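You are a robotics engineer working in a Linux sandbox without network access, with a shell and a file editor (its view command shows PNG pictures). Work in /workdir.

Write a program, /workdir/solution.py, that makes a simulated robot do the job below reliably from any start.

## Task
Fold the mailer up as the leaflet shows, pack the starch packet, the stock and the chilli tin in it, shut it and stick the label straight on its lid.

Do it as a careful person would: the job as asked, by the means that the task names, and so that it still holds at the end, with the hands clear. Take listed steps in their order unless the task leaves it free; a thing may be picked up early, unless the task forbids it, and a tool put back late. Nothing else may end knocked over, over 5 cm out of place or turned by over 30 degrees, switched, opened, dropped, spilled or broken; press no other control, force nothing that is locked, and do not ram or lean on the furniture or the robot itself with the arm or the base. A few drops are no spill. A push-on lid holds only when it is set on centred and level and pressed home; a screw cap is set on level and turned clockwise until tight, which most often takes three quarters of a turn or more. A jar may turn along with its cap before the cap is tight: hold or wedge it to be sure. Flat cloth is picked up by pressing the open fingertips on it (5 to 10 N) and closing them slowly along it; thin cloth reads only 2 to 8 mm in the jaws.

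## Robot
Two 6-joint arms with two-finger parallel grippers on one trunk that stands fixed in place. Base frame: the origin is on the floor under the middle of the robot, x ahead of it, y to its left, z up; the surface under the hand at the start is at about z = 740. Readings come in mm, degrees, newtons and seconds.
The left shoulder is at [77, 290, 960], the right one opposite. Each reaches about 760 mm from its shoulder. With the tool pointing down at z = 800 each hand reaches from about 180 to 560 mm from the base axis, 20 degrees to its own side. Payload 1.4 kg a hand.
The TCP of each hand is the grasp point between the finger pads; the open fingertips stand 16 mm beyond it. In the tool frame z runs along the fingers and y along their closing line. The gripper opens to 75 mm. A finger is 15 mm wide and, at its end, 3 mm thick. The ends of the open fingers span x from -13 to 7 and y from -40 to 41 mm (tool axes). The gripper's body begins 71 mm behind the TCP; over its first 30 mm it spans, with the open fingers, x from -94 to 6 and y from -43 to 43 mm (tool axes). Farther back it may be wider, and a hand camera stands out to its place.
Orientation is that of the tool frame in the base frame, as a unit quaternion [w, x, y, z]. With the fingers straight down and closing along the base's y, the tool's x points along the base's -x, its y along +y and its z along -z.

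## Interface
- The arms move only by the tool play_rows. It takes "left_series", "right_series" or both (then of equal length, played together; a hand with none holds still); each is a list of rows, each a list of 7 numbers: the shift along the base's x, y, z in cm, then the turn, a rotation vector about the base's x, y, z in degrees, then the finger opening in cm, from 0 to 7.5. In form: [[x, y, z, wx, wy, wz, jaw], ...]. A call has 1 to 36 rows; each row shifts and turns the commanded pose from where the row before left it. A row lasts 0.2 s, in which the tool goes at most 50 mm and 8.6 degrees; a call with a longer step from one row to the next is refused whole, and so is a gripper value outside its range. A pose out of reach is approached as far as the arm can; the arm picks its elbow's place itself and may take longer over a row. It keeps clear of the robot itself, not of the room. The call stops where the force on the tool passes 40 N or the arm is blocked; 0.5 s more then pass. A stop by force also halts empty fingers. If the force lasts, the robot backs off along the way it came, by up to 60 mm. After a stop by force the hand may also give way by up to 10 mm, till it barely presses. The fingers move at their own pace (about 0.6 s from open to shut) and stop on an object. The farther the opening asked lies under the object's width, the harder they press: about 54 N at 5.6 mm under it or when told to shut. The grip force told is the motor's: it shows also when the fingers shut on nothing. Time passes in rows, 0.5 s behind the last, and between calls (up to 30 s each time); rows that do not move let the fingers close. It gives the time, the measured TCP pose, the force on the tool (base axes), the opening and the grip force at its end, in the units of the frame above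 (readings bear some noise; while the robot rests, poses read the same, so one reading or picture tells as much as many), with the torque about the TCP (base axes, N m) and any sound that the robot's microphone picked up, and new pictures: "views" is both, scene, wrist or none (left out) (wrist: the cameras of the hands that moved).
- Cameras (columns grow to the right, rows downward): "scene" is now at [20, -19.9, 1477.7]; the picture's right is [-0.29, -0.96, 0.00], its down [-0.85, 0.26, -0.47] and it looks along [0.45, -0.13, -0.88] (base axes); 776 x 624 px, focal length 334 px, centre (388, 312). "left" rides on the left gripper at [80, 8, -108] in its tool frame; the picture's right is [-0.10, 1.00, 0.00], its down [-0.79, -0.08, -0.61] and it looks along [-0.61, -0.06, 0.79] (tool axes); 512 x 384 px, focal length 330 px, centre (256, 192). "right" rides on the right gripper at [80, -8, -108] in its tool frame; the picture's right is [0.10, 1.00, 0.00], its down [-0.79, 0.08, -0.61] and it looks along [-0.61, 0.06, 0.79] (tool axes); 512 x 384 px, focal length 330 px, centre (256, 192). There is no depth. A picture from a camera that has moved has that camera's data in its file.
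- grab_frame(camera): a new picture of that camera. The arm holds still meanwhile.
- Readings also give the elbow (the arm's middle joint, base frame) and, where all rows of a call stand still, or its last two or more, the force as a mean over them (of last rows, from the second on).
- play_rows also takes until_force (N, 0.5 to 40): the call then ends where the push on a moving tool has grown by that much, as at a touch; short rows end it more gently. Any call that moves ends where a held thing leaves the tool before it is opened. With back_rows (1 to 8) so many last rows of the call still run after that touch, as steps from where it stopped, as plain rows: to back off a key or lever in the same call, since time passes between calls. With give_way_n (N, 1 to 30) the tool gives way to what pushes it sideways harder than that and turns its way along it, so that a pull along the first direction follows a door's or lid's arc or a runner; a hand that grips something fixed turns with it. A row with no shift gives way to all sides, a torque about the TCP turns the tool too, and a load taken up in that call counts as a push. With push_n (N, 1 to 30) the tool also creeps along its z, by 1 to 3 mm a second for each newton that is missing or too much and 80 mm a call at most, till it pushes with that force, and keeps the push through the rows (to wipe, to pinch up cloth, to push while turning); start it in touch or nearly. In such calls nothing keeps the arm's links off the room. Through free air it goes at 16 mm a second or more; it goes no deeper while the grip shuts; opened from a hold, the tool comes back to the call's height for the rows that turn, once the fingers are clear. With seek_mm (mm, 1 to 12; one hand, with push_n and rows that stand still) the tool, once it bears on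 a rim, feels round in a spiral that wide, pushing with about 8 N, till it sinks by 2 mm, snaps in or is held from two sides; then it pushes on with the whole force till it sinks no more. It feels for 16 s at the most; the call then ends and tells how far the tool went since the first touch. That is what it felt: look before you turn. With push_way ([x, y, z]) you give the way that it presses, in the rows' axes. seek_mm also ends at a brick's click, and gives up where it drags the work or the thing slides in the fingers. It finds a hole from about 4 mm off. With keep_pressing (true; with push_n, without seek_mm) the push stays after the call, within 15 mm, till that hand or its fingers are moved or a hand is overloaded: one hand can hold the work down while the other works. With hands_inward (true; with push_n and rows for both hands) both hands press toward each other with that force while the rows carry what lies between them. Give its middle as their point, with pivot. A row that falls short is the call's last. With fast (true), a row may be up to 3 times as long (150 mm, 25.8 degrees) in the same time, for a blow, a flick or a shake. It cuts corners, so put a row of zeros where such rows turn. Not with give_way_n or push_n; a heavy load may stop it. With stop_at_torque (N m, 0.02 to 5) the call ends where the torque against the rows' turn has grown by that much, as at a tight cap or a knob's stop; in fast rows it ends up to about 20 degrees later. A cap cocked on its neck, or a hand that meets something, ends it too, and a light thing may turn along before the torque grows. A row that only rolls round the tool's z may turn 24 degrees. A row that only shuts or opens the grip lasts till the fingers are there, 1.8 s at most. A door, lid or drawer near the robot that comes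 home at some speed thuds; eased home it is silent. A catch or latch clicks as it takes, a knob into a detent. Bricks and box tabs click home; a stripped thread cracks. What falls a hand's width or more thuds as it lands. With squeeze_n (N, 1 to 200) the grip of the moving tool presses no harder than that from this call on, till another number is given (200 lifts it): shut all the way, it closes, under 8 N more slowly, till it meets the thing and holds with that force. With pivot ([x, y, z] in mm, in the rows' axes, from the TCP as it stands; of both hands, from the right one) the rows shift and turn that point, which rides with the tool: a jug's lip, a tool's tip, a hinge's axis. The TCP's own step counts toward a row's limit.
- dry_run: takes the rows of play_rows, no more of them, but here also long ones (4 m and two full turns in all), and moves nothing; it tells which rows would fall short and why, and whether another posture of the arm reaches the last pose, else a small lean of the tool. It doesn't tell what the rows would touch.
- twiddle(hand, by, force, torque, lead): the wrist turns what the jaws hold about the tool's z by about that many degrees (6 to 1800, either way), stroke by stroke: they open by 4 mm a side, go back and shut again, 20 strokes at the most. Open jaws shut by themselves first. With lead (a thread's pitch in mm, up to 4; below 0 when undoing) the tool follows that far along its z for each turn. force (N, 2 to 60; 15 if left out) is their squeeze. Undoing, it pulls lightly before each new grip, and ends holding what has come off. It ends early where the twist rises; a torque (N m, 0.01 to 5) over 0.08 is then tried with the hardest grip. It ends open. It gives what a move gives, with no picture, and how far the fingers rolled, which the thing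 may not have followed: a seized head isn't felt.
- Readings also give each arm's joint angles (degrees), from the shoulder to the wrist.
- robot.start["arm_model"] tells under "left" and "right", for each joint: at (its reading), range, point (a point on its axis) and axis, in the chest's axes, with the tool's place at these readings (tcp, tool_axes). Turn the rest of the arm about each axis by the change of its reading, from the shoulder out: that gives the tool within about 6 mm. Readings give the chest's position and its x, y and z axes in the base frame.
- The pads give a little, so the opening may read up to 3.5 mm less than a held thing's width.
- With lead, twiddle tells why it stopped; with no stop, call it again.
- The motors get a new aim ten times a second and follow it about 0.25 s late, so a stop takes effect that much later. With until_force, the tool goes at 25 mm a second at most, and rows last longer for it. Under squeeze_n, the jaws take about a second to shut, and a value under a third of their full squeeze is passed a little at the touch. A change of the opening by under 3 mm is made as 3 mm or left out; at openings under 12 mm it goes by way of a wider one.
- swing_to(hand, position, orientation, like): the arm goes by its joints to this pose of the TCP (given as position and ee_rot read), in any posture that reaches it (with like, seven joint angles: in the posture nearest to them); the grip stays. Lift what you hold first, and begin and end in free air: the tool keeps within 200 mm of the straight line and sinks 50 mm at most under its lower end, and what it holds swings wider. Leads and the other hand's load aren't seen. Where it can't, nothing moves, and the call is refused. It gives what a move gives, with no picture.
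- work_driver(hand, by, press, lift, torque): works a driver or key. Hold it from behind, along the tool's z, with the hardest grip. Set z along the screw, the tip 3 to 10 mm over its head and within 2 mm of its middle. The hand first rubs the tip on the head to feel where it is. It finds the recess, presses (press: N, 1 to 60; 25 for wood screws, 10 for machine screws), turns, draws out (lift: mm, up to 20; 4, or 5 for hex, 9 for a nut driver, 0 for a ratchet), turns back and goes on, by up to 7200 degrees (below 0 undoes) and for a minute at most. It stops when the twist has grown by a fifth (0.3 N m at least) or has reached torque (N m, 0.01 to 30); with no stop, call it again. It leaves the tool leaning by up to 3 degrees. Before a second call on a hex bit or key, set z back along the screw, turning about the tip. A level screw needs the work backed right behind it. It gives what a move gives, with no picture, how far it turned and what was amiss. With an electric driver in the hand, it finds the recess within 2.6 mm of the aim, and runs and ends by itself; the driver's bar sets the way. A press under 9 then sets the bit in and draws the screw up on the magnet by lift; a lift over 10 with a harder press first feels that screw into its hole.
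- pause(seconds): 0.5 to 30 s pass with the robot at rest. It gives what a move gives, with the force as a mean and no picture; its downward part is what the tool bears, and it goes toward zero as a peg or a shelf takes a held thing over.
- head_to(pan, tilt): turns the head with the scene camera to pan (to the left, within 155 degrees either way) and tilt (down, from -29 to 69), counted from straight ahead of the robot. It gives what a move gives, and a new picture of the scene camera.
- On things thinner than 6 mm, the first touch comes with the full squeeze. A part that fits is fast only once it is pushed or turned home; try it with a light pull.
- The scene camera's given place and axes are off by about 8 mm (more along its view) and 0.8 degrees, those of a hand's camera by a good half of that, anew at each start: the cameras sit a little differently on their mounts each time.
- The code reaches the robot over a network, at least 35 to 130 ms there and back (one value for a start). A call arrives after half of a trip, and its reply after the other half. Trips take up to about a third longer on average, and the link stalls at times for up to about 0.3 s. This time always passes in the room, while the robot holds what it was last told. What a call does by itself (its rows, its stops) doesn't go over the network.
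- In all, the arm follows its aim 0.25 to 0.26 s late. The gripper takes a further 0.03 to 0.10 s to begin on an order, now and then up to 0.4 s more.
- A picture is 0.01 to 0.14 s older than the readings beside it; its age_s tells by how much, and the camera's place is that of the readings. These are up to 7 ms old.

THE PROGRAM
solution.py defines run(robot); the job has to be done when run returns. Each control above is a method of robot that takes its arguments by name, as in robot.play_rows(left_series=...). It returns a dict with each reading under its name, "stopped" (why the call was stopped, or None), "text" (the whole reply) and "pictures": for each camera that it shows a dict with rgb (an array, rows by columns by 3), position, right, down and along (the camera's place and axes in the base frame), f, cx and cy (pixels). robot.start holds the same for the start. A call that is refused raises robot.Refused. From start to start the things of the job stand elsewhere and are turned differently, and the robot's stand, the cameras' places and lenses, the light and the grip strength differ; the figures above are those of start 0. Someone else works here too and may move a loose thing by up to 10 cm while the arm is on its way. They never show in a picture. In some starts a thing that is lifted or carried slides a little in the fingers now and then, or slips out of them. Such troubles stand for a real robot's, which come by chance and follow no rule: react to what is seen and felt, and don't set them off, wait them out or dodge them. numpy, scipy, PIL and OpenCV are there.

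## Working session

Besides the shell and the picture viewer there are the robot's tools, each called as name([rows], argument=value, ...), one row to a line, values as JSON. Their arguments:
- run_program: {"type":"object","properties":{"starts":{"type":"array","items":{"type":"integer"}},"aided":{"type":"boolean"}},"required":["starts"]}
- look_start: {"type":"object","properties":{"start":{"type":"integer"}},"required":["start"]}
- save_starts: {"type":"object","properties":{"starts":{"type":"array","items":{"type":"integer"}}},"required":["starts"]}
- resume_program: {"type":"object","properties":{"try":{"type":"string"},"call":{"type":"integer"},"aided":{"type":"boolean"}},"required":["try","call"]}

Start 0 reads:
time: 0.0
left_position: [305.2, 132.2, 1008.6]
left_ee_rot: [-0.001, 0.003, 1.0, -0.004]
left_wrist_force: [0.2, 0.7, -0.3]
left_ft_torque: [0.0, 0.0, 0.0]
left_width: 74.9
left_finger_force: 0.1
left_joint angles: [29.9, 13.9, 0.0, 82.5, 83.5, 89.5, 29.7]
left_elbow: [132.1, 258.1, 1216.0]
right_position: [279.8, -181.1, 1007.9]
right_ee_rot: [0.0, 0.001, 1.0, 0.004]
right_wrist_force: [-0.9, 0.7, 0.7]
right_ft_torque: [-0.01, -0.02, 0.02]
right_width: 74.9
right_finger_force: 0.1
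right_joint angles: [24.0, 3.8, 0.0, 94.2, 81.7, 89.6, 24.1]
right_elbow: [93.8, -285.0, 1223.1]
chest position: [0.0, -0.1, 959.9]
chest axes: [[1.0, 0.0, 0.0], [0.0, 1.0, 0.0], [0.0, 0.0, 1.0]]
head pan, tilt: [-16.8, 62.2]
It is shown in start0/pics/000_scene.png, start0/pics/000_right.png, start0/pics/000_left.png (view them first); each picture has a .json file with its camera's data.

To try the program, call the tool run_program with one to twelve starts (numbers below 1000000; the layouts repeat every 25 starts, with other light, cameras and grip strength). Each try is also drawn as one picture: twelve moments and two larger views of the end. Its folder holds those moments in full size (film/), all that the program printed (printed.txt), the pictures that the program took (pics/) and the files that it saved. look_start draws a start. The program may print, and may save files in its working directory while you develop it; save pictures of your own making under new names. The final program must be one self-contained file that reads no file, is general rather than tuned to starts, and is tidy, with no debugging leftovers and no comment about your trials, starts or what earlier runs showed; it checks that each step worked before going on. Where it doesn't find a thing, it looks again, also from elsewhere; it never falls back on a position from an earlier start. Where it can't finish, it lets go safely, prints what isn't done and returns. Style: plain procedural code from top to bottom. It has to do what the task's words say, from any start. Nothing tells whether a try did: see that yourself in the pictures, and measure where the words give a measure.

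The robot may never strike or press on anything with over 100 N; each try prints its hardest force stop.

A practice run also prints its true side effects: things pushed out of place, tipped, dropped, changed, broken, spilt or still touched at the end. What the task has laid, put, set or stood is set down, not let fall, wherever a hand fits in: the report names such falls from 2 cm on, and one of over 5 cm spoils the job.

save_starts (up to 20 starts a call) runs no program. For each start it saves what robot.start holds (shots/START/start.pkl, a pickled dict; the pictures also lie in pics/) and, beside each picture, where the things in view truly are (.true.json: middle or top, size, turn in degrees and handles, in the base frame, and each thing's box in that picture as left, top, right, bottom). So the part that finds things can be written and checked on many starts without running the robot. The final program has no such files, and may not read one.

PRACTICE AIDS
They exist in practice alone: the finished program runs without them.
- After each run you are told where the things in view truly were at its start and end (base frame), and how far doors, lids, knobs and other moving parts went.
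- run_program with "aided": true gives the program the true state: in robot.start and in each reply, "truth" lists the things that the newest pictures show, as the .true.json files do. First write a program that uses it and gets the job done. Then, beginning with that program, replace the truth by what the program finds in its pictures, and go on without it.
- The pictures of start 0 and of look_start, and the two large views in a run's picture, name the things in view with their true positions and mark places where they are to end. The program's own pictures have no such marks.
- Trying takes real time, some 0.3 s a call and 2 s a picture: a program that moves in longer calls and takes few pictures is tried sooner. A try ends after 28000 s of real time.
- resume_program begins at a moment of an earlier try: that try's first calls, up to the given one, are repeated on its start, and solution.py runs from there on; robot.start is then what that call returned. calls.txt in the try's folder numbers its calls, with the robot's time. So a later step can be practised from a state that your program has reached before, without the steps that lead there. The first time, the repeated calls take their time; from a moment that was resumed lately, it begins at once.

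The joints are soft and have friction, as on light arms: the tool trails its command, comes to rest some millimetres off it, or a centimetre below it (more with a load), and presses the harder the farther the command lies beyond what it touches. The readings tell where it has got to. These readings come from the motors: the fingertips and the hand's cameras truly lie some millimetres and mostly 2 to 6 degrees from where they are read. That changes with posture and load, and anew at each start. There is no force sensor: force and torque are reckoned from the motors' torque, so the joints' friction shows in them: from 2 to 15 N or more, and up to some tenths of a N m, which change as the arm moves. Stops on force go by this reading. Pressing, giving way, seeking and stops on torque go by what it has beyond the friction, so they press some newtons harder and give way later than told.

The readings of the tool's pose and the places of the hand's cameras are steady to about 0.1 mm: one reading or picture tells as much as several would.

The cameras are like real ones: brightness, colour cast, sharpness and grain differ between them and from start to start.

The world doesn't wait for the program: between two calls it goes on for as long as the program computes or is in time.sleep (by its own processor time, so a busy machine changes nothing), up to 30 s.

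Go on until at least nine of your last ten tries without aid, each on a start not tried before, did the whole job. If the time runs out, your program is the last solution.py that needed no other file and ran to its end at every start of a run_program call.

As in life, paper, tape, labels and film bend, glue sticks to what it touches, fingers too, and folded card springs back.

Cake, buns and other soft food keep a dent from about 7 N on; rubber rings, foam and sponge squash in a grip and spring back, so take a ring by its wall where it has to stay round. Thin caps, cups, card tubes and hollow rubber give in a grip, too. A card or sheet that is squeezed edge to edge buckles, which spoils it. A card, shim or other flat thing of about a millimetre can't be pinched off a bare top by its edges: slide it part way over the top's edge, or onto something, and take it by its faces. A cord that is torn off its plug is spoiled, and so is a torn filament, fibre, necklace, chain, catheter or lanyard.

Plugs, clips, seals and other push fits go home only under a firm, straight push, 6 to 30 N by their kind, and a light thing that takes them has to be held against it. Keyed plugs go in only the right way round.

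```bash
cd /workdir; ls -laR . | head -50; cat start0/pics/*.json; nproc; free -g; python3 -V
```

```text
.:
total 16
drwxr-xr-x  4 agent agent 4096 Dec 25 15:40 .
drwxr-xr-x 22 root  root  4096 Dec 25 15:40 ..
drwxr-xr-x  2 agent agent 4096 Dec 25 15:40 pics
drwxr-xr-x  3 agent agent 4096 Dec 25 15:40 start0

./pics:
total 8
drwxr-xr-x 2 agent agent 4096 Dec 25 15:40 .
drwxr-xr-x 4 agent agent 4096 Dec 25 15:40 ..

./start0:
total 12
drwxr-xr-x 3 agent agent 4096 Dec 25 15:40 .
drwxr-xr-x 4 agent agent 4096 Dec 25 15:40 ..
drwxr-xr-x 2 agent agent 4096 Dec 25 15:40 pics

./start0/pics:
total 1188
drwxr-xr-x 2 agent agent   4096 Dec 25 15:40 .
drwxr-xr-x 3 agent agent   4096 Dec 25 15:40 ..
-rw-r--r-- 1 agent agent    196 Jan  1  1970 000_left.json
-rw-r--r-- 1 agent agent 316156 Jan  1  1970 000_left.png
-rw-r--r-- 1 agent agent    195 Jan  1  1970 000_right.json
-rw-r--r-- 1 agent agent 263736 Jan  1  1970 000_right.png
-rw-r--r-- 1 agent agent    195 Jan  1  1970 000_scene.json
-rw-r--r-- 1 agent agent 606533 Jan  1  1970 000_scene.png
{"position": [225.5, 142.2, 1116.1], "right": [0.1039, 0.9945, -0.008], "down": [0.7871, -0.0773, 0.6119], "along": [0.608, -0.0699, -0.7909], "f": 329.9, "cx": 256.0, "cy": 192.0, "age_s": 0.068}{"position": [201.6, -189.0, 1115.8], "right": [-0.0942, 0.9956, 0.0078], "down": [0.787, 0.0696, 0.613], "along": [0.6098, 0.0639, -0.7899], "f": 329.9, "cx": 256.0, "cy": 192.0, "age_s": 0.089}{"position": [20.0, -19.9, 1477.7], "right": [-0.2886, -0.9575, 0.0], "down": [-0.8472, 0.2553, -0.4659], "along": [0.446, -0.1344, -0.8849], "f": 333.9, "cx": 388.0, "cy": 312.0, "age_s": 0.077}2
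               total        used        free      shared  buff/cache   available
Mem:               3           0           3           0           0           3
Swap:              0           0           0
Python 3.13.15
```

View /workdir/start0/pics/000_scene.png

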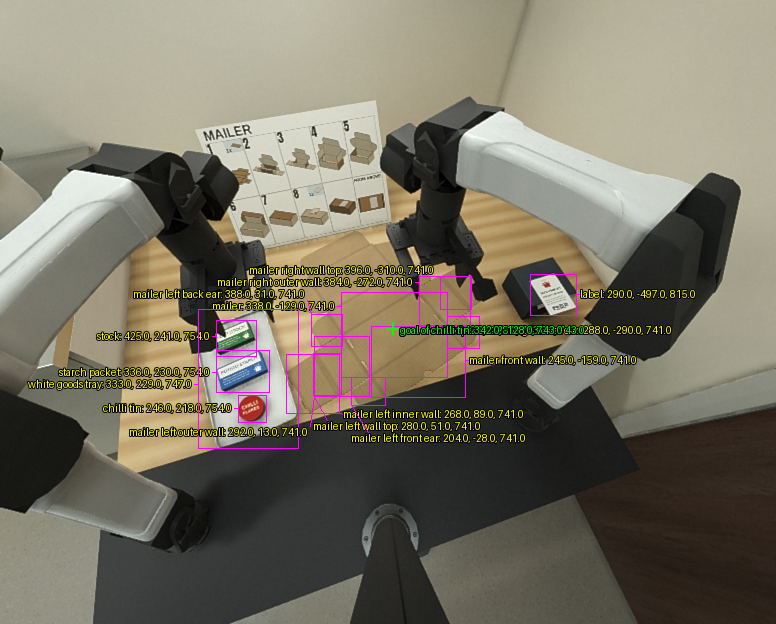

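View /workdir/start0/pics/000_right.png

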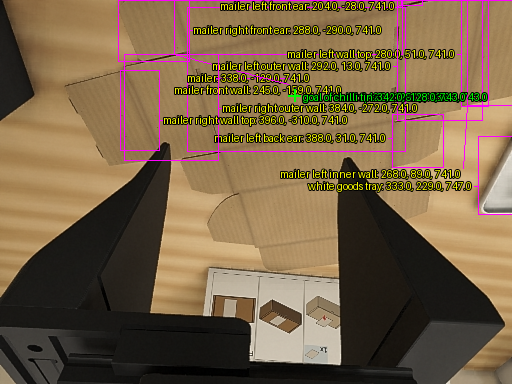

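View /workdir/start0/pics/000_left.png

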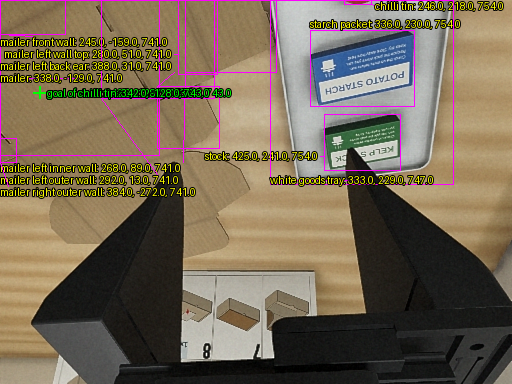

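save_starts(starts=[0,1,2,3,4,5,6,7,8,9,10,11,12,13,14,15,16,17,18,19])

```text
shots/0: start.pkl, pics/000_scene.true.json, pics/000_right.true.json, pics/000_left.true.json
shots/1: start.pkl, pics/000_scene.true.json, pics/000_right.true.json, pics/000_left.true.json
shots/2: start.pkl, pics/000_scene.true.json, pics/000_right.true.json, pics/000_left.true.json
shots/3: start.pkl, pics/000_scene.true.json, pics/000_right.true.json, pics/000_left.true.json
shots/4: start.pkl, pics/000_scene.true.json, pics/000_right.true.json, pics/000_left.true.json
shots/5: start.pkl, pics/000_scene.true.json, pics/000_right.true.json, pics/000_left.true.json
shots/6: start.pkl, pics/000_scene.true.json, pics/000_right.true.json, pics/000_left.true.json
shots/7: start.pkl, pics/000_scene.true.json, pics/000_right.true.json, pics/000_left.true.json
shots/8: start.pkl, pics/000_scene.true.json, pics/000_right.true.json, pics/000_left.true.json
shots/9: start.pkl, pics/000_scene.true.json, pics/000_right.true.json, pics/000_left.true.json
shots/10: start.pkl, pics/000_scene.true.json, pics/000_right.true.json, pics/000_left.true.json
shots/11: start.pkl, pics/000_scene.true.json, pics/000_right.true.json, pics/000_left.true.json
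shots/12: start.pkl, pics/000_scene.true.json, pics/000_right.true.json, pics/000_left.true.json
shots/13: start.pkl, pics/000_scene.true.json, pics/000_right.true.json, pics/000_left.true.json
shots/14: start.pkl, pics/000_scene.true.json, pics/000_right.true.json, pics/000_left.true.json
shots/15: start.pkl, pics/000_scene.true.json, pics/000_right.true.json, pics/000_left.true.json
shots/16: start.pkl, pics/000_scene.true.json, pics/000_right.true.json, pics/000_left.true.json
shots/17: start.pkl, pics/000_scene.true.json, pics/000_right.true.json, pics/000_left.true.json
shots/18: start.pkl, pics/000_scene.true.json, pics/000_right.true.json, pics/000_left.true.json
shots/19: start.pkl, pics/000_scene.true.json, pics/000_right.true.json, pics/000_left.true.json
```

save_starts(starts=[20,21,22,23,24])

```text
shots/20: start.pkl, pics/000_scene.true.json, pics/000_right.true.json, pics/000_left.true.json
shots/21: start.pkl, pics/000_scene.true.json, pics/000_right.true.json, pics/000_left.true.json
shots/22: start.pkl, pics/000_scene.true.json, pics/000_right.true.json, pics/000_left.true.json
shots/23: start.pkl, pics/000_scene.true.json, pics/000_right.true.json, pics/000_left.true.json
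shots/24: start.pkl, pics/000_scene.true.json, pics/000_right.true.json, pics/000_left.true.json
```

```bash
cd /workdir; ls -R shots/0; cat shots/0/pics/000_scene.true.json; echo; python3 -c "
import pickle
d=pickle.load(open('shots/0/start.pkl','rb'))
for k,v in d.items():
    if k=='pictures':
        for c,p in v.items(): print(c,{a:(b if a!='rgb' else b.shape) for a,b in p.items()})
    else: print(k,':',v)
"; pip list 2>/dev/null
```

```text
shots/0:
pics
start.pkl

shots/0/pics:
000_left.json
000_left.png
000_left.true.json
000_right.json
000_right.png
000_right.true.json
000_scene.json
000_scene.png
000_scene.true.json
{"time_s": 0.0, "things": [{"name": "mailer", "centre": [338.0, -129.0, 741.0], "size": [226.0, 123.0, 3.0], "yaw": -72.0, "tilt": 0, "foot_top_z": [740.0, 743.0], "box": [341, 292, 447, 377]}, {"name": "starch packet", "centre": [336.0, 230.0, 754.0], "size": [100.0, 52.0, 20.0], "yaw": -79.0, "tilt": 0, "foot_top_z": [744.0, 764.0], "box": [216, 350, 269, 392]}, {"name": "mailer inside", "top": [342.0, -128.0, 743.0], "size": [182.0, 96.0], "yaw": -72.0}, {"name": "stock", "centre": [425.0, 241.0, 754.0], "size": [85.0, 50.0, 20.0], "yaw": -79.0, "tilt": 0, "foot_top_z": [744.0, 764.0], "box": [216, 320, 256, 356]}, {"name": "chilli tin", "centre": [246.0, 218.0, 754.0], "size": [54.0, 54.0, 20.0], "yaw": -82.0, "tilt": 0, "foot_top_z": [744.0, 764.0], "box": [238, 395, 266, 422]}, {"name": "label", "centre": [290.0, -497.0, 815.0], "size": [66.0, 95.0, 0.0], "yaw": -88.0, "tilt": 0, "foot_top_z": [814.0, 816.0], "box": [530, 274, 576, 315]}, {"name": "mailer front wall", "centre": [245.0, -159.0, 741.0], "moves": "turns", "axis": [-0.31, 0.95, 0.0], "pivot": [279.0, -148.0, 741.0], "now": 0.0, "shut_open": [90.0, 0.0], "box": [371, 326, 465, 397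]}, {"name": "mailer left inner wall", "centre": [268.0, 89.0, 741.0], "handles": [[259.0, 116.0, 741.0]], "moves": "turns", "axis": [0.95, 0.31, 0.0], "pivot": [279.0, 54.0, 741.0], "now": 0.0, "shut_open": [90.0, 0.0], "box": [286, 354, 339, 413]}, {"name": "mailer left wall top", "centre": [280.0, 51.0, 741.0], "moves": "turns", "axis": [0.95, 0.31, 0.0], "pivot": [281.0, 48.0, 741.0], "now": 0.0, "shut_open": [90.0, 0.0], "box": [313, 353, 341, 395]}, {"name": "white goods tray", "centre": [333.0, 229.0, 747.0], "size": [170.0, 290.0, 14.0], "yaw": -82.0, "tilt": 0, "foot_top_z": [740.0, 754.0], "box": [198, 309, 298, 448]}, {"name": "mailer right front ear", "centre": [288.0, -290.0, 741.0], "handles": [[298.0, -310.0, 741.0]], "moves": "turns", "axis": [-0.95, -0.31, 0.0], "pivot": [278.0, -264.0, 741.0], "now": -0.0, "shut_open": [90.0, 0.0], "box": [447, 316, 479, 348]}, {"name": "mailer left outer wall", "centre": [292.0, 13.0, 741.0], "moves": "turns", "axis": [0.95, 0.31, 0.0], "pivot": [303.0, -22.0, 741.0], "now": 0.0, "shut_open": [90.0, 0.0], "box": [314, 336, 369, 396]}, {"name": "mailer left back ear", "centre": [388.0, 31.0, 741.0], "handles": [[377.0, 51.0, 741.0]], "moves": "turns", "axis": [0.95, 0.31, 0.0], "pivot": [398.0, 5.0, 741.0], "now": 0.0, "shut_open": [90.0, 0.0], "box": [311, 314, 342, 346]}, {"name": "mailer right outer wall", "centre": [384.0, -272.0, 741.0], "moves": "turns", "axis": [-0.95, -0.31, 0.0], "pivot": [373.0, -237.0, 741.0], "now": 0.0, "shut_open": [90.0, 0.0], "box": [419, 276, 470, 325]}, {"name": "mailer left front ear", "centre": [204.0, -28.0, 741.0], "handles": [[201.0, -6.0, 741.0]], "moves": "turns", "axis": [0.95, 0.31, 0.0], "pivot": [210.0, -55.0, 741.0], "now": -0.0, "shut_open": [90.0, 0.0], "box": [351, 377,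 385, 405]}, {"name": "mailer right wall top", "centre": [396.0, -310.0, 741.0], "moves": "turns", "axis": [-0.95, -0.31, 0.0], "pivot": [395.0, -307.0, 741.0], "now": 0.0, "shut_open": [90.0, 0.0], "box": [440, 276, 471, 309]}]}
stopped : None
text : time: 0.0
left_position: [305.2, 132.2, 1008.6]
left_ee_rot: [-0.001, 0.003, 1.0, -0.004]
left_wrist_force: [0.2, 0.7, -0.3]
left_ft_torque: [0.0, 0.0, 0.0]
left_width: 74.9
left_finger_force: 0.1
left_joint angles: [29.9, 13.9, 0.0, 82.5, 83.5, 89.5, 29.7]
left_elbow: [132.1, 258.1, 1216.0]
right_position: [279.8, -181.1, 1007.9]
right_ee_rot: [0.0, 0.001, 1.0, 0.004]
right_wrist_force: [-0.9, 0.7, 0.7]
right_ft_torque: [-0.01, -0.02, 0.02]
right_width: 74.9
right_finger_force: 0.1
right_joint angles: [24.0, 3.8, 0.0, 94.2, 81.7, 89.6, 24.1]
right_elbow: [93.8, -285.0, 1223.1]
chest position: [0.0, -0.1, 959.9]
chest axes: [[1.0, 0.0, 0.0], [0.0, 1.0, 0.0], [0.0, 0.0, 1.0]]
head pan, tilt: [-16.8, 62.2]
time : 0.0
left_position : [305.2, 132.2, 1008.6]
left_ee_rot : [-0.001, 0.003, 1.0, -0.004]
left_wrist_force : [0.2, 0.7, -0.3]
left_ft_torque : [0.0, 0.0, 0.0]
left_width : 74.9
left_finger_force : 0.1
left_joint angles : [29.9, 13.9, 0.0, 82.5, 83.5, 89.5, 29.7]
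left_elbow : [132.1, 258.1, 1216.0]
right_position : [279.8, -181.1, 1007.9]
right_ee_rot : [0.0, 0.001, 1.0, 0.004]
right_wrist_force : [-0.9, 0.7, 0.7]
right_ft_torque : [-0.01, -0.02, 0.02]
right_width : 74.9
right_finger_force : 0.1
right_joint angles : [24.0, 3.8, 0.0, 94.2, 81.7, 89.6, 24.1]
right_elbow : [93.8, -285.0, 1223.1]
chest position : [0.0, -0.1, 959.9]
chest axes : [[1.0, 0.0, 0.0], [0.0, 1.0, 0.0], [0.0, 0.0, 1.0]]
head pan, tilt : [-16.8, 62.2]
scene {'position': array([  20. ,  -19.9, 1477.7]), 'right': array([-0.2886, -0.9575,  0.    ]), 'down': array([-0.8472,  0.2553, -0.4659]), 'along': array([ 0.446 , -0.1344, -0.8849]), 'f': 333.9, 'cx': 388.0, 'cy': 312.0, 'age_s': 0.077, 'rgb': (624, 776, 3)}
right {'position': array([ 201.6, -189. , 1115.8]), 'right': array([-0.0942,  0.9956,  0.0078]), 'down': array([0.787 , 0.0696, 0.613 ]), 'along': array([ 0.6098,  0.0639, -0.7899]), 'f': 329.9, 'cx': 256.0, 'cy': 192.0, 'age_s': 0.089, 'rgb': (384, 512, 3)}
left {'position': array([ 225.5,  142.2, 1116.1]), 'right': array([ 0.1039,  0.9945, -0.008 ]), 'down': array([ 0.7871, -0.0773,  0.6119]), 'along': array([ 0.608 , -0.0699, -0.7909]), 'f': 329.9, 'cx': 256.0, 'cy': 192.0, 'age_s': 0.068, 'rgb': (384, 512, 3)}
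arm_model : {'left': {'at': [29.95, 13.91, 0.0, 82.46, 83.46, 89.55, 29.68], 'range': [[-148.0, 173.0], [-88.0, 118.0], [0.0, 0.0], [2.0, 175.0], [-88.0, 88.0], [2.0, 178.0], [-118.0, 118.0]], 'point': [[60.0, 300.0, -40.9], [77.3, 290.0, 0.0], [77.3, 290.0, 0.0], [132.3, 258.3, 256.3], [349.1, 133.4, 288.7], [383.5, 113.6, 214.8], [349.2, 133.0, 179.4]], 'axis': [[0.0, 0.0, -1.0], [0.4992, 0.8665, 0.0], [0.0, 0.0, 0.0], [0.4992, 0.8665, 0.0], [0.4992, 0.8665, 0.0], [0.8665, -0.4992, 0.003], [0.0013, 0.0083, 1.0]], 'slides': [False, False, False, False, False, False, False], 'tcp': [305.1, 132.2, 48.5], 'tool_axes': [[-1.0, 0.0046, 0.0013], [0.0046, 1.0, -0.0083], [-0.0013, -0.0083, -1.0]]}, 'right': {'at': [23.98, 3.84, 0.0, 94.25, 81.73, 89.61, 24.08], 'range': [[-148.0, 173.0], [-88.0, 118.0], [0.0, 0.0], [2.0, 175.0], [-88.0, 88.0], [2.0, 178.0], [-118.0, 118.0]], 'point': [[60.0, -300.0, -40.9], [78.3, -291.8, 0.0], [78.3, -291.8, 0.0], [94.4, -284.7, 263.4], [323.8, -182.6, 288.3], [360.1, -166.5, 214.4], [324.0, -182.3, 179.0]], 'axis': [[0.0, 0.0, 1.0], [-0.4065, 0.9137, 0.0], [0.0, 0.0, 0.0], [-0.4065, 0.9137, 0.0], [-0.4065, 0.9137, 0.0], [-0.9137, -0.4065, -0.0032], [0.0001, 0.0076, -1.0]], 'slides': [False, False, False, False, False, False, False], 'tcp': [280.0, -181.2, 48.0], 'tool_axes': [[-1.0, 0.0016, -0.0001], [0.0016, 1.0, 0.0075], [0.0001, 0.0076, -1.0]]}}
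```

```bash
cd /workdir; python3 -c "
import json
for s in range(25):
    d={}
    for c in ['scene','left','right']:
        for t in json.load(open(f'shots/{s}/pics/000_{c}.true.json'))['things']: d[t['name']]=t
    print(s, ' | '.join(f\"{n}: {d[n].get('centre')} {d[n].get('size')} {d[n].get('yaw')}\" for n in ['mailer','label','starch packet','stock','chilli tin','white goods tray'] if n in d))
    if s==0 or s==1:
        for n in d: print('   ',d[n])
"; python3 -c "
import cv2,scipy,numpy,PIL; print(cv2.__version__,scipy.__version__,numpy.__version__,PIL.__version__)
import matplotlib"
python3 -c "
from PIL import Image
im=Image.new('RGB',(776*2,624*2))
for i in range(4): im.paste(Image.open(f'shots/{i}/pics/000_scene.png'),(776*(i%2),624*(i//2)))
im.save('pics/m.png')"
```

```text
0 mailer: [338.0, -129.0, 741.0] [226.0, 123.0, 3.0] -72.0 | label: [290.0, -497.0, 815.0] [66.0, 95.0, 0.0] -88.0 | starch packet: [336.0, 230.0, 754.0] [100.0, 52.0, 20.0] -79.0 | stock: [425.0, 241.0, 754.0] [85.0, 50.0, 20.0] -79.0 | chilli tin: [246.0, 218.0, 754.0] [54.0, 54.0, 20.0] -82.0 | white goods tray: [333.0, 229.0, 747.0] [170.0, 290.0, 14.0] -82.0
    {'name': 'mailer', 'centre': [338.0, -129.0, 741.0], 'size': [226.0, 123.0, 3.0], 'yaw': -72.0, 'tilt': 0, 'foot_top_z': [740.0, 743.0], 'box': [187, 7, 405, 151]}
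    {'name': 'starch packet', 'centre': [336.0, 230.0, 754.0], 'size': [100.0, 52.0, 20.0], 'yaw': -79.0, 'tilt': 0, 'foot_top_z': [744.0, 764.0]}
    {'name': 'mailer inside', 'top': [342.0, -128.0, 743.0], 'size': [182.0, 96.0], 'yaw': -72.0}
    {'name': 'stock', 'centre': [425.0, 241.0, 754.0], 'size': [85.0, 50.0, 20.0], 'yaw': -79.0, 'tilt': 0, 'foot_top_z': [744.0, 764.0]}
    {'name': 'chilli tin', 'centre': [246.0, 218.0, 754.0], 'size': [54.0, 54.0, 20.0], 'yaw': -82.0, 'tilt': 0, 'foot_top_z': [744.0, 764.0]}
    {'name': 'label', 'centre': [290.0, -497.0, 815.0], 'size': [66.0, 95.0, 0.0], 'yaw': -88.0, 'tilt': 0, 'foot_top_z': [814.0, 816.0]}
    {'name': 'mailer front wall', 'centre': [245.0, -159.0, 741.0], 'moves': 'turns', 'axis': [-0.31, 0.95, 0.0], 'pivot': [279.0, -148.0, 741.0], 'now': 0.0, 'shut_open': [90.0, 0.0], 'box': [174, 0, 402, 54]}
    {'name': 'mailer left inner wall', 'centre': [268.0, 89.0, 741.0], 'handles': [[259.0, 116.0, 741.0]], 'moves': 'turns', 'axis': [0.95, 0.31, 0.0], 'pivot': [279.0, 54.0, 741.0], 'now': 0.0, 'shut_open': [90.0, 0.0], 'box': [467, 0, 512, 105]}
    {'name': 'mailer left wall top', 'centre': [280.0, 51.0, 741.0], 'moves': 'turns', 'axis': [0.95, 0.31, 0.0], 'pivot': [281.0, 48.0, 741.0], 'now': 0.0, 'shut_open': [90.0, 0.0], 'box': [461, 0, 488, 106]}
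    {'name': 'white goods tray', 'centre': [333.0, 229.0, 747.0], 'size': [170.0, 290.0, 14.0], 'yaw': -82.0, 'tilt': 0, 'foot_top_z': [740.0, 754.0], 'box': [478, 136, 512, 214]}
    {'name': 'mailer right front ear', 'centre': [288.0, -290.0, 741.0], 'handles': [[298.0, -310.0, 741.0]], 'moves': 'turns', 'axis': [-0.95, -0.31, 0.0], 'pivot': [278.0, -264.0, 741.0], 'now': -0.0, 'shut_open': [90.0, 0.0], 'box': [118, 0, 189, 61]}
    {'name': 'mailer left outer wall', 'centre': [292.0, 13.0, 741.0], 'moves': 'turns', 'axis': [0.95, 0.31, 0.0], 'pivot': [303.0, -22.0, 741.0], 'now': 0.0, 'shut_open': [90.0, 0.0], 'box': [397, 0, 482, 120]}
    {'name': 'mailer left back ear', 'centre': [388.0, 31.0, 741.0], 'handles': [[377.0, 51.0, 741.0]], 'moves': 'turns', 'axis': [0.95, 0.31, 0.0], 'pivot': [398.0, 5.0, 741.0], 'now': 0.0, 'shut_open': [90.0, 0.0], 'box': [392, 114, 443, 167]}
    {'name': 'mailer right outer wall', 'centre': [384.0, -272.0, 741.0], 'moves': 'turns', 'axis': [-0.95, -0.31, 0.0], 'pivot': [373.0, -237.0, 741.0], 'now': 0.0, 'shut_open': [90.0, 0.0], 'box': [124, 54, 218, 160]}
    {'name': 'mailer left front ear', 'centre': [204.0, -28.0, 741.0], 'handles': [[201.0, -6.0, 741.0]], 'moves': 'turns', 'axis': [0.95, 0.31, 0.0], 'pivot': [210.0, -55.0, 741.0], 'now': -0.0, 'shut_open': [90.0, 0.0], 'box': [401, 0, 422, 5]}
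    {'name': 'mailer right wall top', 'centre': [396.0, -310.0, 741.0], 'moves': 'turns', 'axis': [-0.95, -0.31, 0.0], 'pivot': [395.0, -307.0, 741.0], 'now': 0.0, 'shut_open': [90.0, 0.0], 'box': [120, 70, 159, 150]}
1 mailer: [367.0, 38.0, 741.0] [226.0, 123.0, 3.0] -87.0 | label: [372.0, -374.0, 815.0] [66.0, 95.0, 0.0] -75.0 | starch packet: [416.0, 452.0, 754.0] [100.0, 52.0, 20.0] -77.0 | stock: [504.0, 468.0, 754.0] [85.0, 50.0, 20.0] -77.0 | chilli tin: [327.0, 436.0, 754.0] [54.0, 54.0, 20.0] -80.0
    {'name': 'mailer', 'centre': [367.0, 38.0, 741.0], 'size': [226.0, 123.0, 3.0], 'yaw': -87.0, 'tilt': 0, 'foot_top_z': [740.0, 743.0], 'box': [504, 152, 512, 163]}
    {'name': 'starch packet', 'centre': [416.0, 452.0, 754.0], 'size': [100.0, 52.0, 20.0], 'yaw': -77.0, 'tilt': 0, 'foot_top_z': [744.0, 764.0]}
    {'name': 'mailer inside', 'top': [371.0, 38.0, 743.0], 'size': [182.0, 96.0], 'yaw': -87.0}
    {'name': 'stock', 'centre': [504.0, 468.0, 754.0], 'size': [85.0, 50.0, 20.0], 'yaw': -77.0, 'tilt': 0, 'foot_top_z': [744.0, 764.0]}
    {'name': 'chilli tin', 'centre': [327.0, 436.0, 754.0], 'size': [54.0, 54.0, 20.0], 'yaw': -80.0, 'tilt': 0, 'foot_top_z': [744.0, 764.0]}
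    {'name': 'label', 'centre': [372.0, -374.0, 815.0], 'size': [66.0, 95.0, 0.0], 'yaw': -75.0, 'tilt': 0, 'foot_top_z': [814.0, 816.0], 'box': [41, 0, 204, 129]}
    {'name': 'label feeder', 'centre': [406.0, -364.0, 777.0], 'size': [120.0, 118.0, 75.0], 'yaw': -75.0, 'tilt': 0, 'foot_top_z': [740.0, 815.0], 'box': [2, 0, 258, 187]}
    {'name': 'mailer right inner wall', 'centre': [378.0, -191.0, 741.0], 'handles': [[380.0, -219.0, 741.0]], 'moves': 'turns', 'axis': [-1.0, -0.05, 0.0], 'pivot': [377.0, -155.0, 741.0], 'now': 0.0, 'shut_open': [90.0, 0.0], 'box': [339, 0, 498, 147]}
    {'name': 'mailer right wall top', 'centre': [376.0, -151.0, 741.0], 'moves': 'turns', 'axis': [-1.0, -0.05, 0.0], 'pivot': [376.0, -148.0, 741.0], 'now': 0.0, 'shut_open': [90.0, 0.0], 'box': [419, 0, 508, 148]}
    {'name': 'mailer right outer wall', 'centre': [374.0, -112.0, 741.0], 'moves': 'turns', 'axis': [-1.0, -0.05, 0.0], 'pivot': [373.0, -75.0, 741.0], 'now': 0.0, 'shut_open': [90.0, 0.0], 'box': [422, 0, 512, 162]}
    {'name': 'mailer right back ear', 'centre': [470.0, -94.0, 741.0], 'handles': [[468.0, -116.0, 741.0]], 'moves': 'turns', 'axis': [-1.0, -0.05, 0.0], 'pivot': [471.0, -67.0, 741.0], 'now': 0.0, 'shut_open': [90.0, 0.0], 'box': [416, 156, 505, 219]}
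    {'name': 'mailer right front ear', 'centre': [277.0, -104.0, 741.0], 'handles': [[282.0, -126.0, 741.0]], 'moves': 'turns', 'axis': [-1.0, -0.05, 0.0], 'pivot': [274.0, -77.0, 741.0], 'now': -0.0, 'shut_open': [90.0, 0.0]}
    {'name': 'mailer left inner wall', 'centre': [356.0, 267.0, 741.0], 'handles': [[354.0, 295.0, 741.0]], 'moves': 'turns', 'axis': [1.0, 0.05, 0.0], 'pivot': [357.0, 231.0, 741.0], 'now': 0.0, 'shut_open': [90.0, 0.0]}
    {'name': 'mailer left wall top', 'centre': [357.0, 228.0, 741.0], 'moves': 'turns', 'axis': [1.0, 0.05, 0.0], 'pivot': [358.0, 224.0, 741.0], 'now': 0.0, 'shut_open': [90.0, 0.0]}
    {'name': 'mailer left outer wall', 'centre': [359.0, 188.0, 741.0], 'moves': 'turns', 'axis': [1.0, 0.05, 0.0], 'pivot': [361.0, 151.0, 741.0], 'now': 0.0, 'shut_open': [90.0, 0.0]}
    {'name': 'mailer left front ear', 'centre': [264.0, 171.0, 741.0], 'handles': [[266.0, 193.0, 741.0]], 'moves': 'turns', 'axis': [1.0, 0.05, 0.0], 'pivot': [263.0, 143.0, 741.0], 'now': -0.0, 'shut_open': [90.0, 0.0]}
2 mailer: [405.0, -50.0, 741.0] [226.0, 123.0, 3.0] -97.0 | label: [483.0, -454.0, 815.0] [66.0, 95.0, 0.0] -75.0 | starch packet: [488.0, 336.0, 754.0] [100.0, 52.0, 20.0] -97.0 | stock: [575.0, 320.0, 754.0] [85.0, 50.0, 20.0] -97.0 | chilli tin: [398.0, 352.0, 754.0] [54.0, 54.0, 20.0] -100.0 | white goods tray: [485.0, 337.0, 747.0] [170.0, 290.0, 14.0] -100.0
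3 mailer: [410.0, 31.0, 741.0] [226.0, 123.0, 3.0] -71.0 | label: [405.0, -308.0, 815.0] [66.0, 95.0, 0.0] -86.0 | starch packet: [449.0, 480.0, 754.0] [100.0, 52.0, 20.0] -92.0 | stock: [538.0, 472.0, 754.0] [85.0, 50.0, 20.0] -92.0 | chilli tin: [359.0, 489.0, 754.0] [54.0, 54.0, 20.0] -95.0 | white goods tray: [446.0, 480.0, 747.0] [170.0, 290.0, 14.0] -95.0
4 mailer: [412.0, -96.0, 741.0] [226.0, 123.0, 3.0] -84.0 | label: [427.0, -525.0, 815.0] [66.0, 95.0, 0.0] -74.0 | starch packet: [442.0, 284.0, 754.0] [100.0, 52.0, 20.0] -105.0 | stock: [526.0, 256.0, 754.0] [85.0, 50.0, 20.0] -105.0 | chilli tin: [356.0, 313.0, 754.0] [54.0, 54.0, 20.0] -108.0 | white goods tray: [439.0, 285.0, 747.0] [170.0, 290.0, 14.0] -108.0
5 mailer: [452.0, -178.0, 741.0] [226.0, 123.0, 3.0] -30.0 | label: [375.0, -459.0, 815.0] [66.0, 95.0, 0.0] -108.0 | starch packet: [394.0, 234.0, 754.0] [100.0, 52.0, 20.0] -69.0 | stock: [478.0, 262.0, 754.0] [85.0, 50.0, 20.0] -69.0 | chilli tin: [307.0, 206.0, 754.0] [54.0, 54.0, 20.0] -72.0 | white goods tray: [391.0, 233.0, 747.0] [170.0, 290.0, 14.0] -72.0
6 mailer: [399.0, 45.0, 741.0] [226.0, 123.0, 3.0] -108.0 | label: [415.0, -334.0, 815.0] [66.0, 95.0, 0.0] -83.0 | starch packet: [478.0, 420.0, 754.0] [100.0, 52.0, 20.0] -98.0 | stock: [566.0, 402.0, 754.0] [85.0, 50.0, 20.0] -98.0 | chilli tin: [389.0, 438.0, 754.0] [54.0, 54.0, 20.0] -101.0 | white goods tray: [475.0, 421.0, 747.0] [170.0, 290.0, 14.0] -101.0
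7 mailer: [407.0, 20.0, 741.0] [226.0, 123.0, 3.0] -102.0 | label: [415.0, -372.0, 815.0] [66.0, 95.0, 0.0] -76.0 | starch packet: [406.0, 382.0, 754.0] [100.0, 52.0, 20.0] -80.0 | stock: [495.0, 393.0, 754.0] [85.0, 50.0, 20.0] -80.0 | chilli tin: [316.0, 370.0, 754.0] [54.0, 54.0, 20.0] -83.0 | white goods tray: [403.0, 381.0, 747.0] [170.0, 290.0, 14.0] -83.0
8 mailer: [310.0, 1.0, 741.0] [226.0, 123.0, 3.0] -111.0 | label: [303.0, -432.0, 815.0] [66.0, 95.0, 0.0] -66.0 | starch packet: [358.0, 434.0, 754.0] [100.0, 52.0, 20.0] -91.0 | stock: [446.0, 428.0, 754.0] [85.0, 50.0, 20.0] -91.0 | chilli tin: [267.0, 441.0, 754.0] [54.0, 54.0, 20.0] -94.0 | white goods tray: [355.0, 435.0, 747.0] [170.0, 290.0, 14.0] -94.0
9 mailer: [354.0, 17.0, 741.0] [226.0, 123.0, 3.0] -91.0 | label: [417.0, -340.0, 815.0] [66.0, 95.0, 0.0] -78.0 | starch packet: [410.0, 423.0, 754.0] [100.0, 52.0, 20.0] -108.0 | stock: [493.0, 391.0, 754.0] [85.0, 50.0, 20.0] -108.0 | chilli tin: [325.0, 456.0, 754.0] [54.0, 54.0, 20.0] -111.0
10 mailer: [437.0, -51.0, 741.0] [226.0, 123.0, 3.0] -74.0 | label: [410.0, -459.0, 815.0] [66.0, 95.0, 0.0] -72.0 | starch packet: [488.0, 351.0, 754.0] [100.0, 52.0, 20.0] -98.0 | stock: [575.0, 333.0, 754.0] [85.0, 50.0, 20.0] -98.0 | chilli tin: [399.0, 369.0, 754.0] [54.0, 54.0, 20.0] -101.0 | white goods tray: [485.0, 351.0, 747.0] [170.0, 290.0, 14.0] -101.0
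11 mailer: [298.0, -101.0, 741.0] [226.0, 123.0, 3.0] -92.0 | label: [364.0, -520.0, 815.0] [66.0, 95.0, 0.0] -89.0 | starch packet: [366.0, 317.0, 754.0] [100.0, 52.0, 20.0] -89.0 | stock: [455.0, 314.0, 754.0] [85.0, 50.0, 20.0] -89.0 | chilli tin: [275.0, 320.0, 754.0] [54.0, 54.0, 20.0] -92.0
12 mailer: [379.0, 75.0, 741.0] [226.0, 123.0, 3.0] -123.0 | label: [334.0, -302.0, 815.0] [66.0, 95.0, 0.0] -87.0 | starch packet: [370.0, 480.0, 754.0] [100.0, 52.0, 20.0] -69.0 | stock: [455.0, 507.0, 754.0] [85.0, 50.0, 20.0] -69.0 | chilli tin: [284.0, 452.0, 754.0] [54.0, 54.0, 20.0] -72.0
13 mailer: [450.0, 161.0, 741.0] [226.0, 123.0, 3.0] -61.0 | label: [488.0, -295.0, 815.0] [66.0, 95.0, 0.0] -103.0 | starch packet: [507.0, 504.0, 754.0] [100.0, 52.0, 20.0] -91.0 | stock: [596.0, 498.0, 754.0] [85.0, 50.0, 20.0] -91.0 | chilli tin: [416.0, 511.0, 754.0] [54.0, 54.0, 20.0] -94.0 | white goods tray: [504.0, 505.0, 747.0] [170.0, 290.0, 14.0] -94.0
14 mailer: [416.0, 91.0, 741.0] [226.0, 123.0, 3.0] -74.0 | label: [460.0, -298.0, 815.0] [66.0, 95.0, 0.0] -54.0 | starch packet: [448.0, 485.0, 754.0] [100.0, 52.0, 20.0] -95.0 | stock: [537.0, 473.0, 754.0] [85.0, 50.0, 20.0] -95.0 | chilli tin: [358.0, 498.0, 754.0] [54.0, 54.0, 20.0] -98.0
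15 mailer: [419.0, 127.0, 741.0] [226.0, 123.0, 3.0] -137.0 | label: [435.0, -371.0, 815.0] [66.0, 95.0, 0.0] -95.0 | starch packet: [442.0, 412.0, 754.0] [100.0, 52.0, 20.0] -68.0 | stock: [527.0, 440.0, 754.0] [85.0, 50.0, 20.0] -68.0 | chilli tin: [356.0, 382.0, 754.0] [54.0, 54.0, 20.0] -71.0 | white goods tray: [440.0, 411.0, 747.0] [170.0, 290.0, 14.0] -71.0
16 mailer: [349.0, -95.0, 741.0] [226.0, 123.0, 3.0] -67.0 | label: [351.0, -449.0, 815.0] [66.0, 95.0, 0.0] -116.0 | starch packet: [443.0, 329.0, 754.0] [100.0, 52.0, 20.0] -92.0 | stock: [532.0, 322.0, 754.0] [85.0, 50.0, 20.0] -92.0 | chilli tin: [353.0, 337.0, 754.0] [54.0, 54.0, 20.0] -95.0
17 mailer: [344.0, 32.0, 741.0] [226.0, 123.0, 3.0] -62.0 | label: [376.0, -357.0, 815.0] [66.0, 95.0, 0.0] -73.0 | starch packet: [403.0, 409.0, 754.0] [100.0, 52.0, 20.0] -92.0 | stock: [491.0, 401.0, 754.0] [85.0, 50.0, 20.0] -92.0 | chilli tin: [312.0, 417.0, 754.0] [54.0, 54.0, 20.0] -95.0
18 mailer: [418.0, 9.0, 741.0] [226.0, 123.0, 3.0] -58.0 | label: [349.0, -400.0, 815.0] [66.0, 95.0, 0.0] -88.0 | starch packet: [446.0, 361.0, 754.0] [100.0, 52.0, 20.0] -82.0 | stock: [535.0, 369.0, 754.0] [85.0, 50.0, 20.0] -82.0 | chilli tin: [356.0, 354.0, 754.0] [54.0, 54.0, 20.0] -85.0 | white goods tray: [443.0, 361.0, 747.0] [170.0, 290.0, 14.0] -85.0
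19 mailer: [397.0, 27.0, 741.0] [226.0, 123.0, 3.0] -59.0 | label: [409.0, -362.0, 815.0] [66.0, 95.0, 0.0] -101.0 | starch packet: [446.0, 482.0, 754.0] [100.0, 52.0, 20.0] -75.0 | stock: [533.0, 501.0, 754.0] [85.0, 50.0, 20.0] -75.0 | chilli tin: [357.0, 463.0, 754.0] [54.0, 54.0, 20.0] -78.0 | white goods tray: [443.0, 481.0, 747.0] [170.0, 290.0, 14.0] -78.0
20 mailer: [296.0, 20.0, 741.0] [226.0, 123.0, 3.0] -92.0 | label: [332.0, -421.0, 815.0] [66.0, 95.0, 0.0] -76.0 | starch packet: [381.0, 365.0, 754.0] [100.0, 52.0, 20.0] -100.0 | stock: [467.0, 344.0, 754.0] [85.0, 50.0, 20.0] -100.0 | chilli tin: [292.0, 386.0, 754.0] [54.0, 54.0, 20.0] -103.0
21 mailer: [322.0, 75.0, 741.0] [226.0, 123.0, 3.0] -80.0 | label: [344.0, -311.0, 815.0] [66.0, 95.0, 0.0] -73.0 | starch packet: [390.0, 477.0, 754.0] [100.0, 52.0, 20.0] -94.0 | stock: [478.0, 465.0, 754.0] [85.0, 50.0, 20.0] -94.0 | chilli tin: [299.0, 488.0, 754.0] [54.0, 54.0, 20.0] -97.0
22 mailer: [441.0, -88.0, 742.0] [226.0, 123.0, 3.0] -122.0 | label: [342.0, -419.0, 815.0] [66.0, 95.0, 0.0] -86.0 | starch packet: [425.0, 324.0, 754.0] [100.0, 52.0, 20.0] -82.0 | stock: [514.0, 332.0, 754.0] [85.0, 50.0, 20.0] -82.0 | chilli tin: [334.0, 316.0, 754.0] [54.0, 54.0, 20.0] -85.0 | white goods tray: [422.0, 324.0, 747.0] [170.0, 290.0, 14.0] -85.0
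23 mailer: [347.0, 99.0, 741.0] [226.0, 123.0, 3.0] -96.0 | label: [359.0, -351.0, 815.0] [66.0, 95.0, 0.0] -77.0 | starch packet: [423.0, 454.0, 754.0] [100.0, 52.0, 20.0] -90.0 | stock: [512.0, 449.0, 754.0] [85.0, 50.0, 20.0] -90.0 | chilli tin: [332.0, 460.0, 754.0] [54.0, 54.0, 20.0] -93.0 | white goods tray: [420.0, 454.0, 747.0] [170.0, 290.0, 14.0] -93.0
24 mailer: [374.0, -1.0, 741.0] [226.0, 123.0, 3.0] -65.0 | label: [352.0, -352.0, 815.0] [66.0, 95.0, 0.0] -60.0 | starch packet: [444.0, 391.0, 754.0] [100.0, 52.0, 20.0] -91.0 | stock: [532.0, 385.0, 754.0] [85.0, 50.0, 20.0] -91.0 | chilli tin: [353.0, 397.0, 754.0] [54.0, 54.0, 20.0] -94.0
4.12.0 1.16.1 2.3.5 12.3.0Traceback (most recent call last):
  File "<string>", line 3, in <module>
    import matplotlib
ModuleNotFoundError: No module named 'matplotlib'
```

View /workdir/pics/m.png

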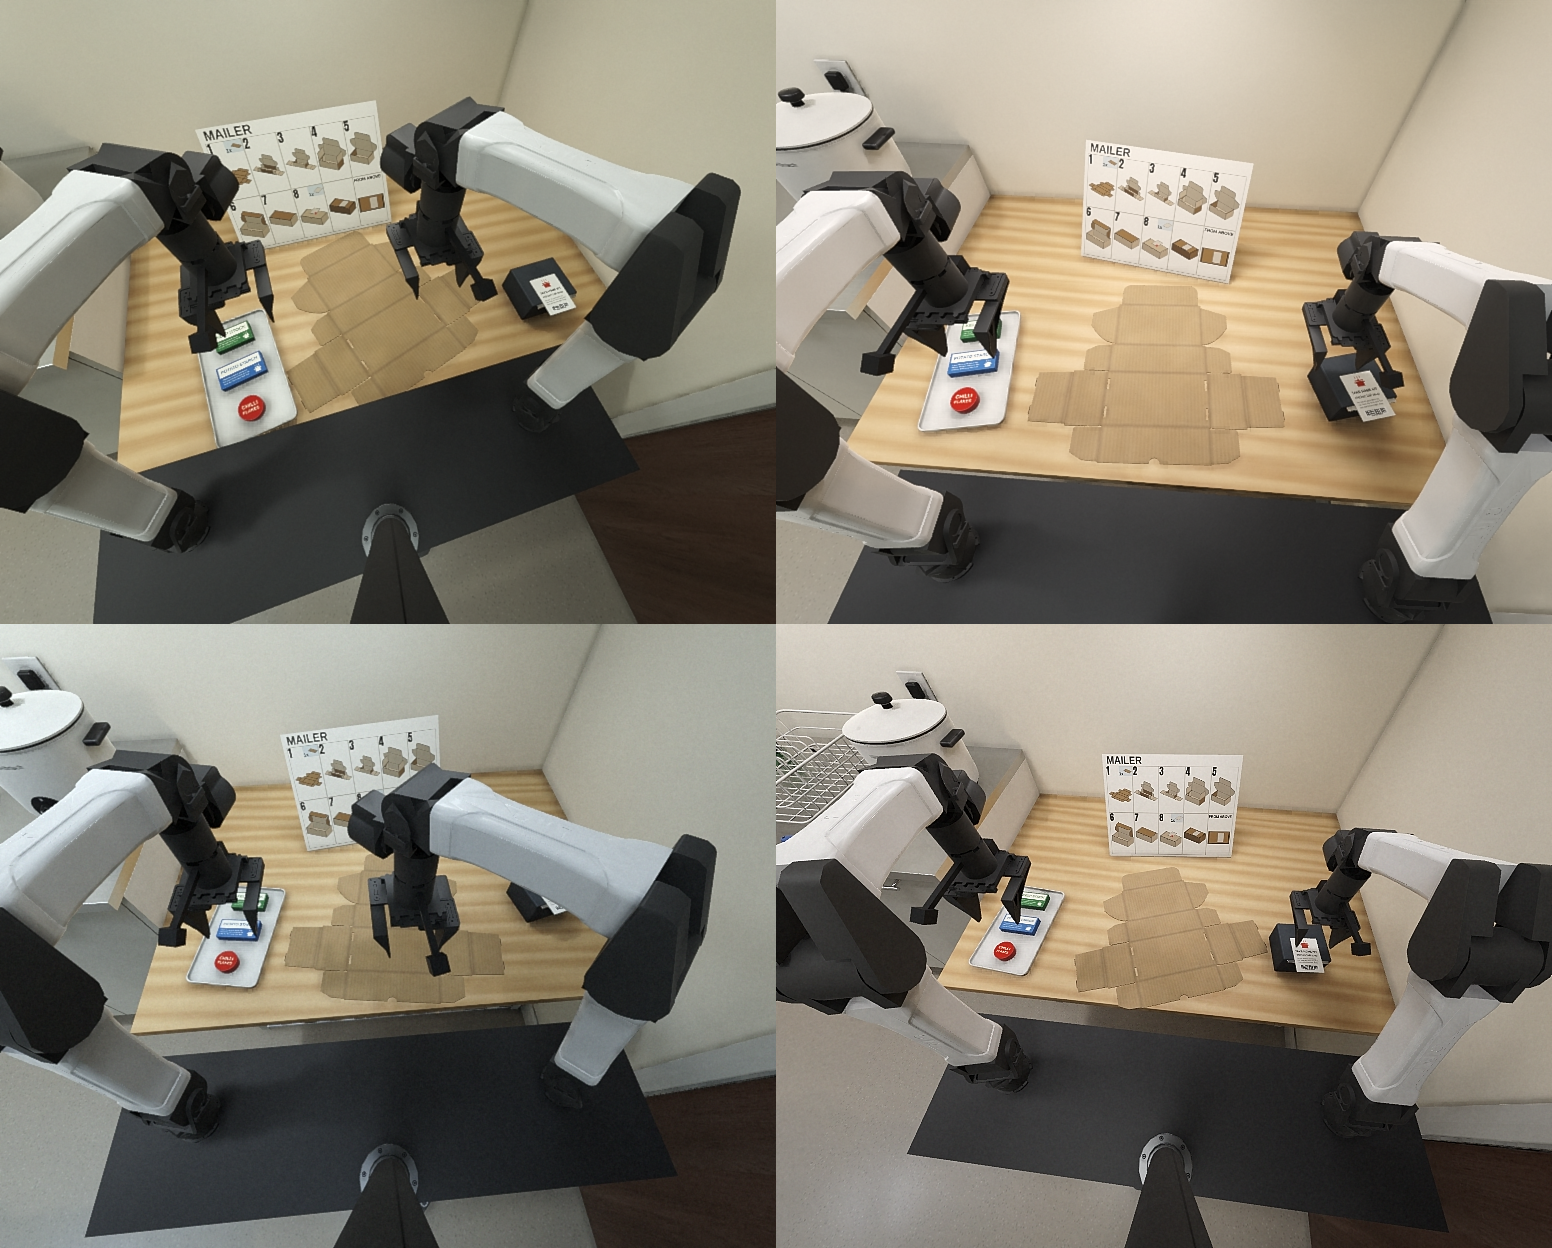

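```bash
cd /workdir; python3 -c "
from PIL import Image
im=Image.new('RGB',(400*5,280*5))
for i in range(25): im.paste(Image.open(f'shots/{i}/pics/000_scene.png').crop((88,90,688,510)).resize((400,280),Image.LANCZOS),(400*(i%5),280*(i//5)))
im.save('pics/m.png')
Image.open('shots/1/pics/000_scene.png').crop((220,120,660,480)).resize((1760,1440),Image.BICUBIC).save('pics/m2.png')"
```

```text
(no output)
```

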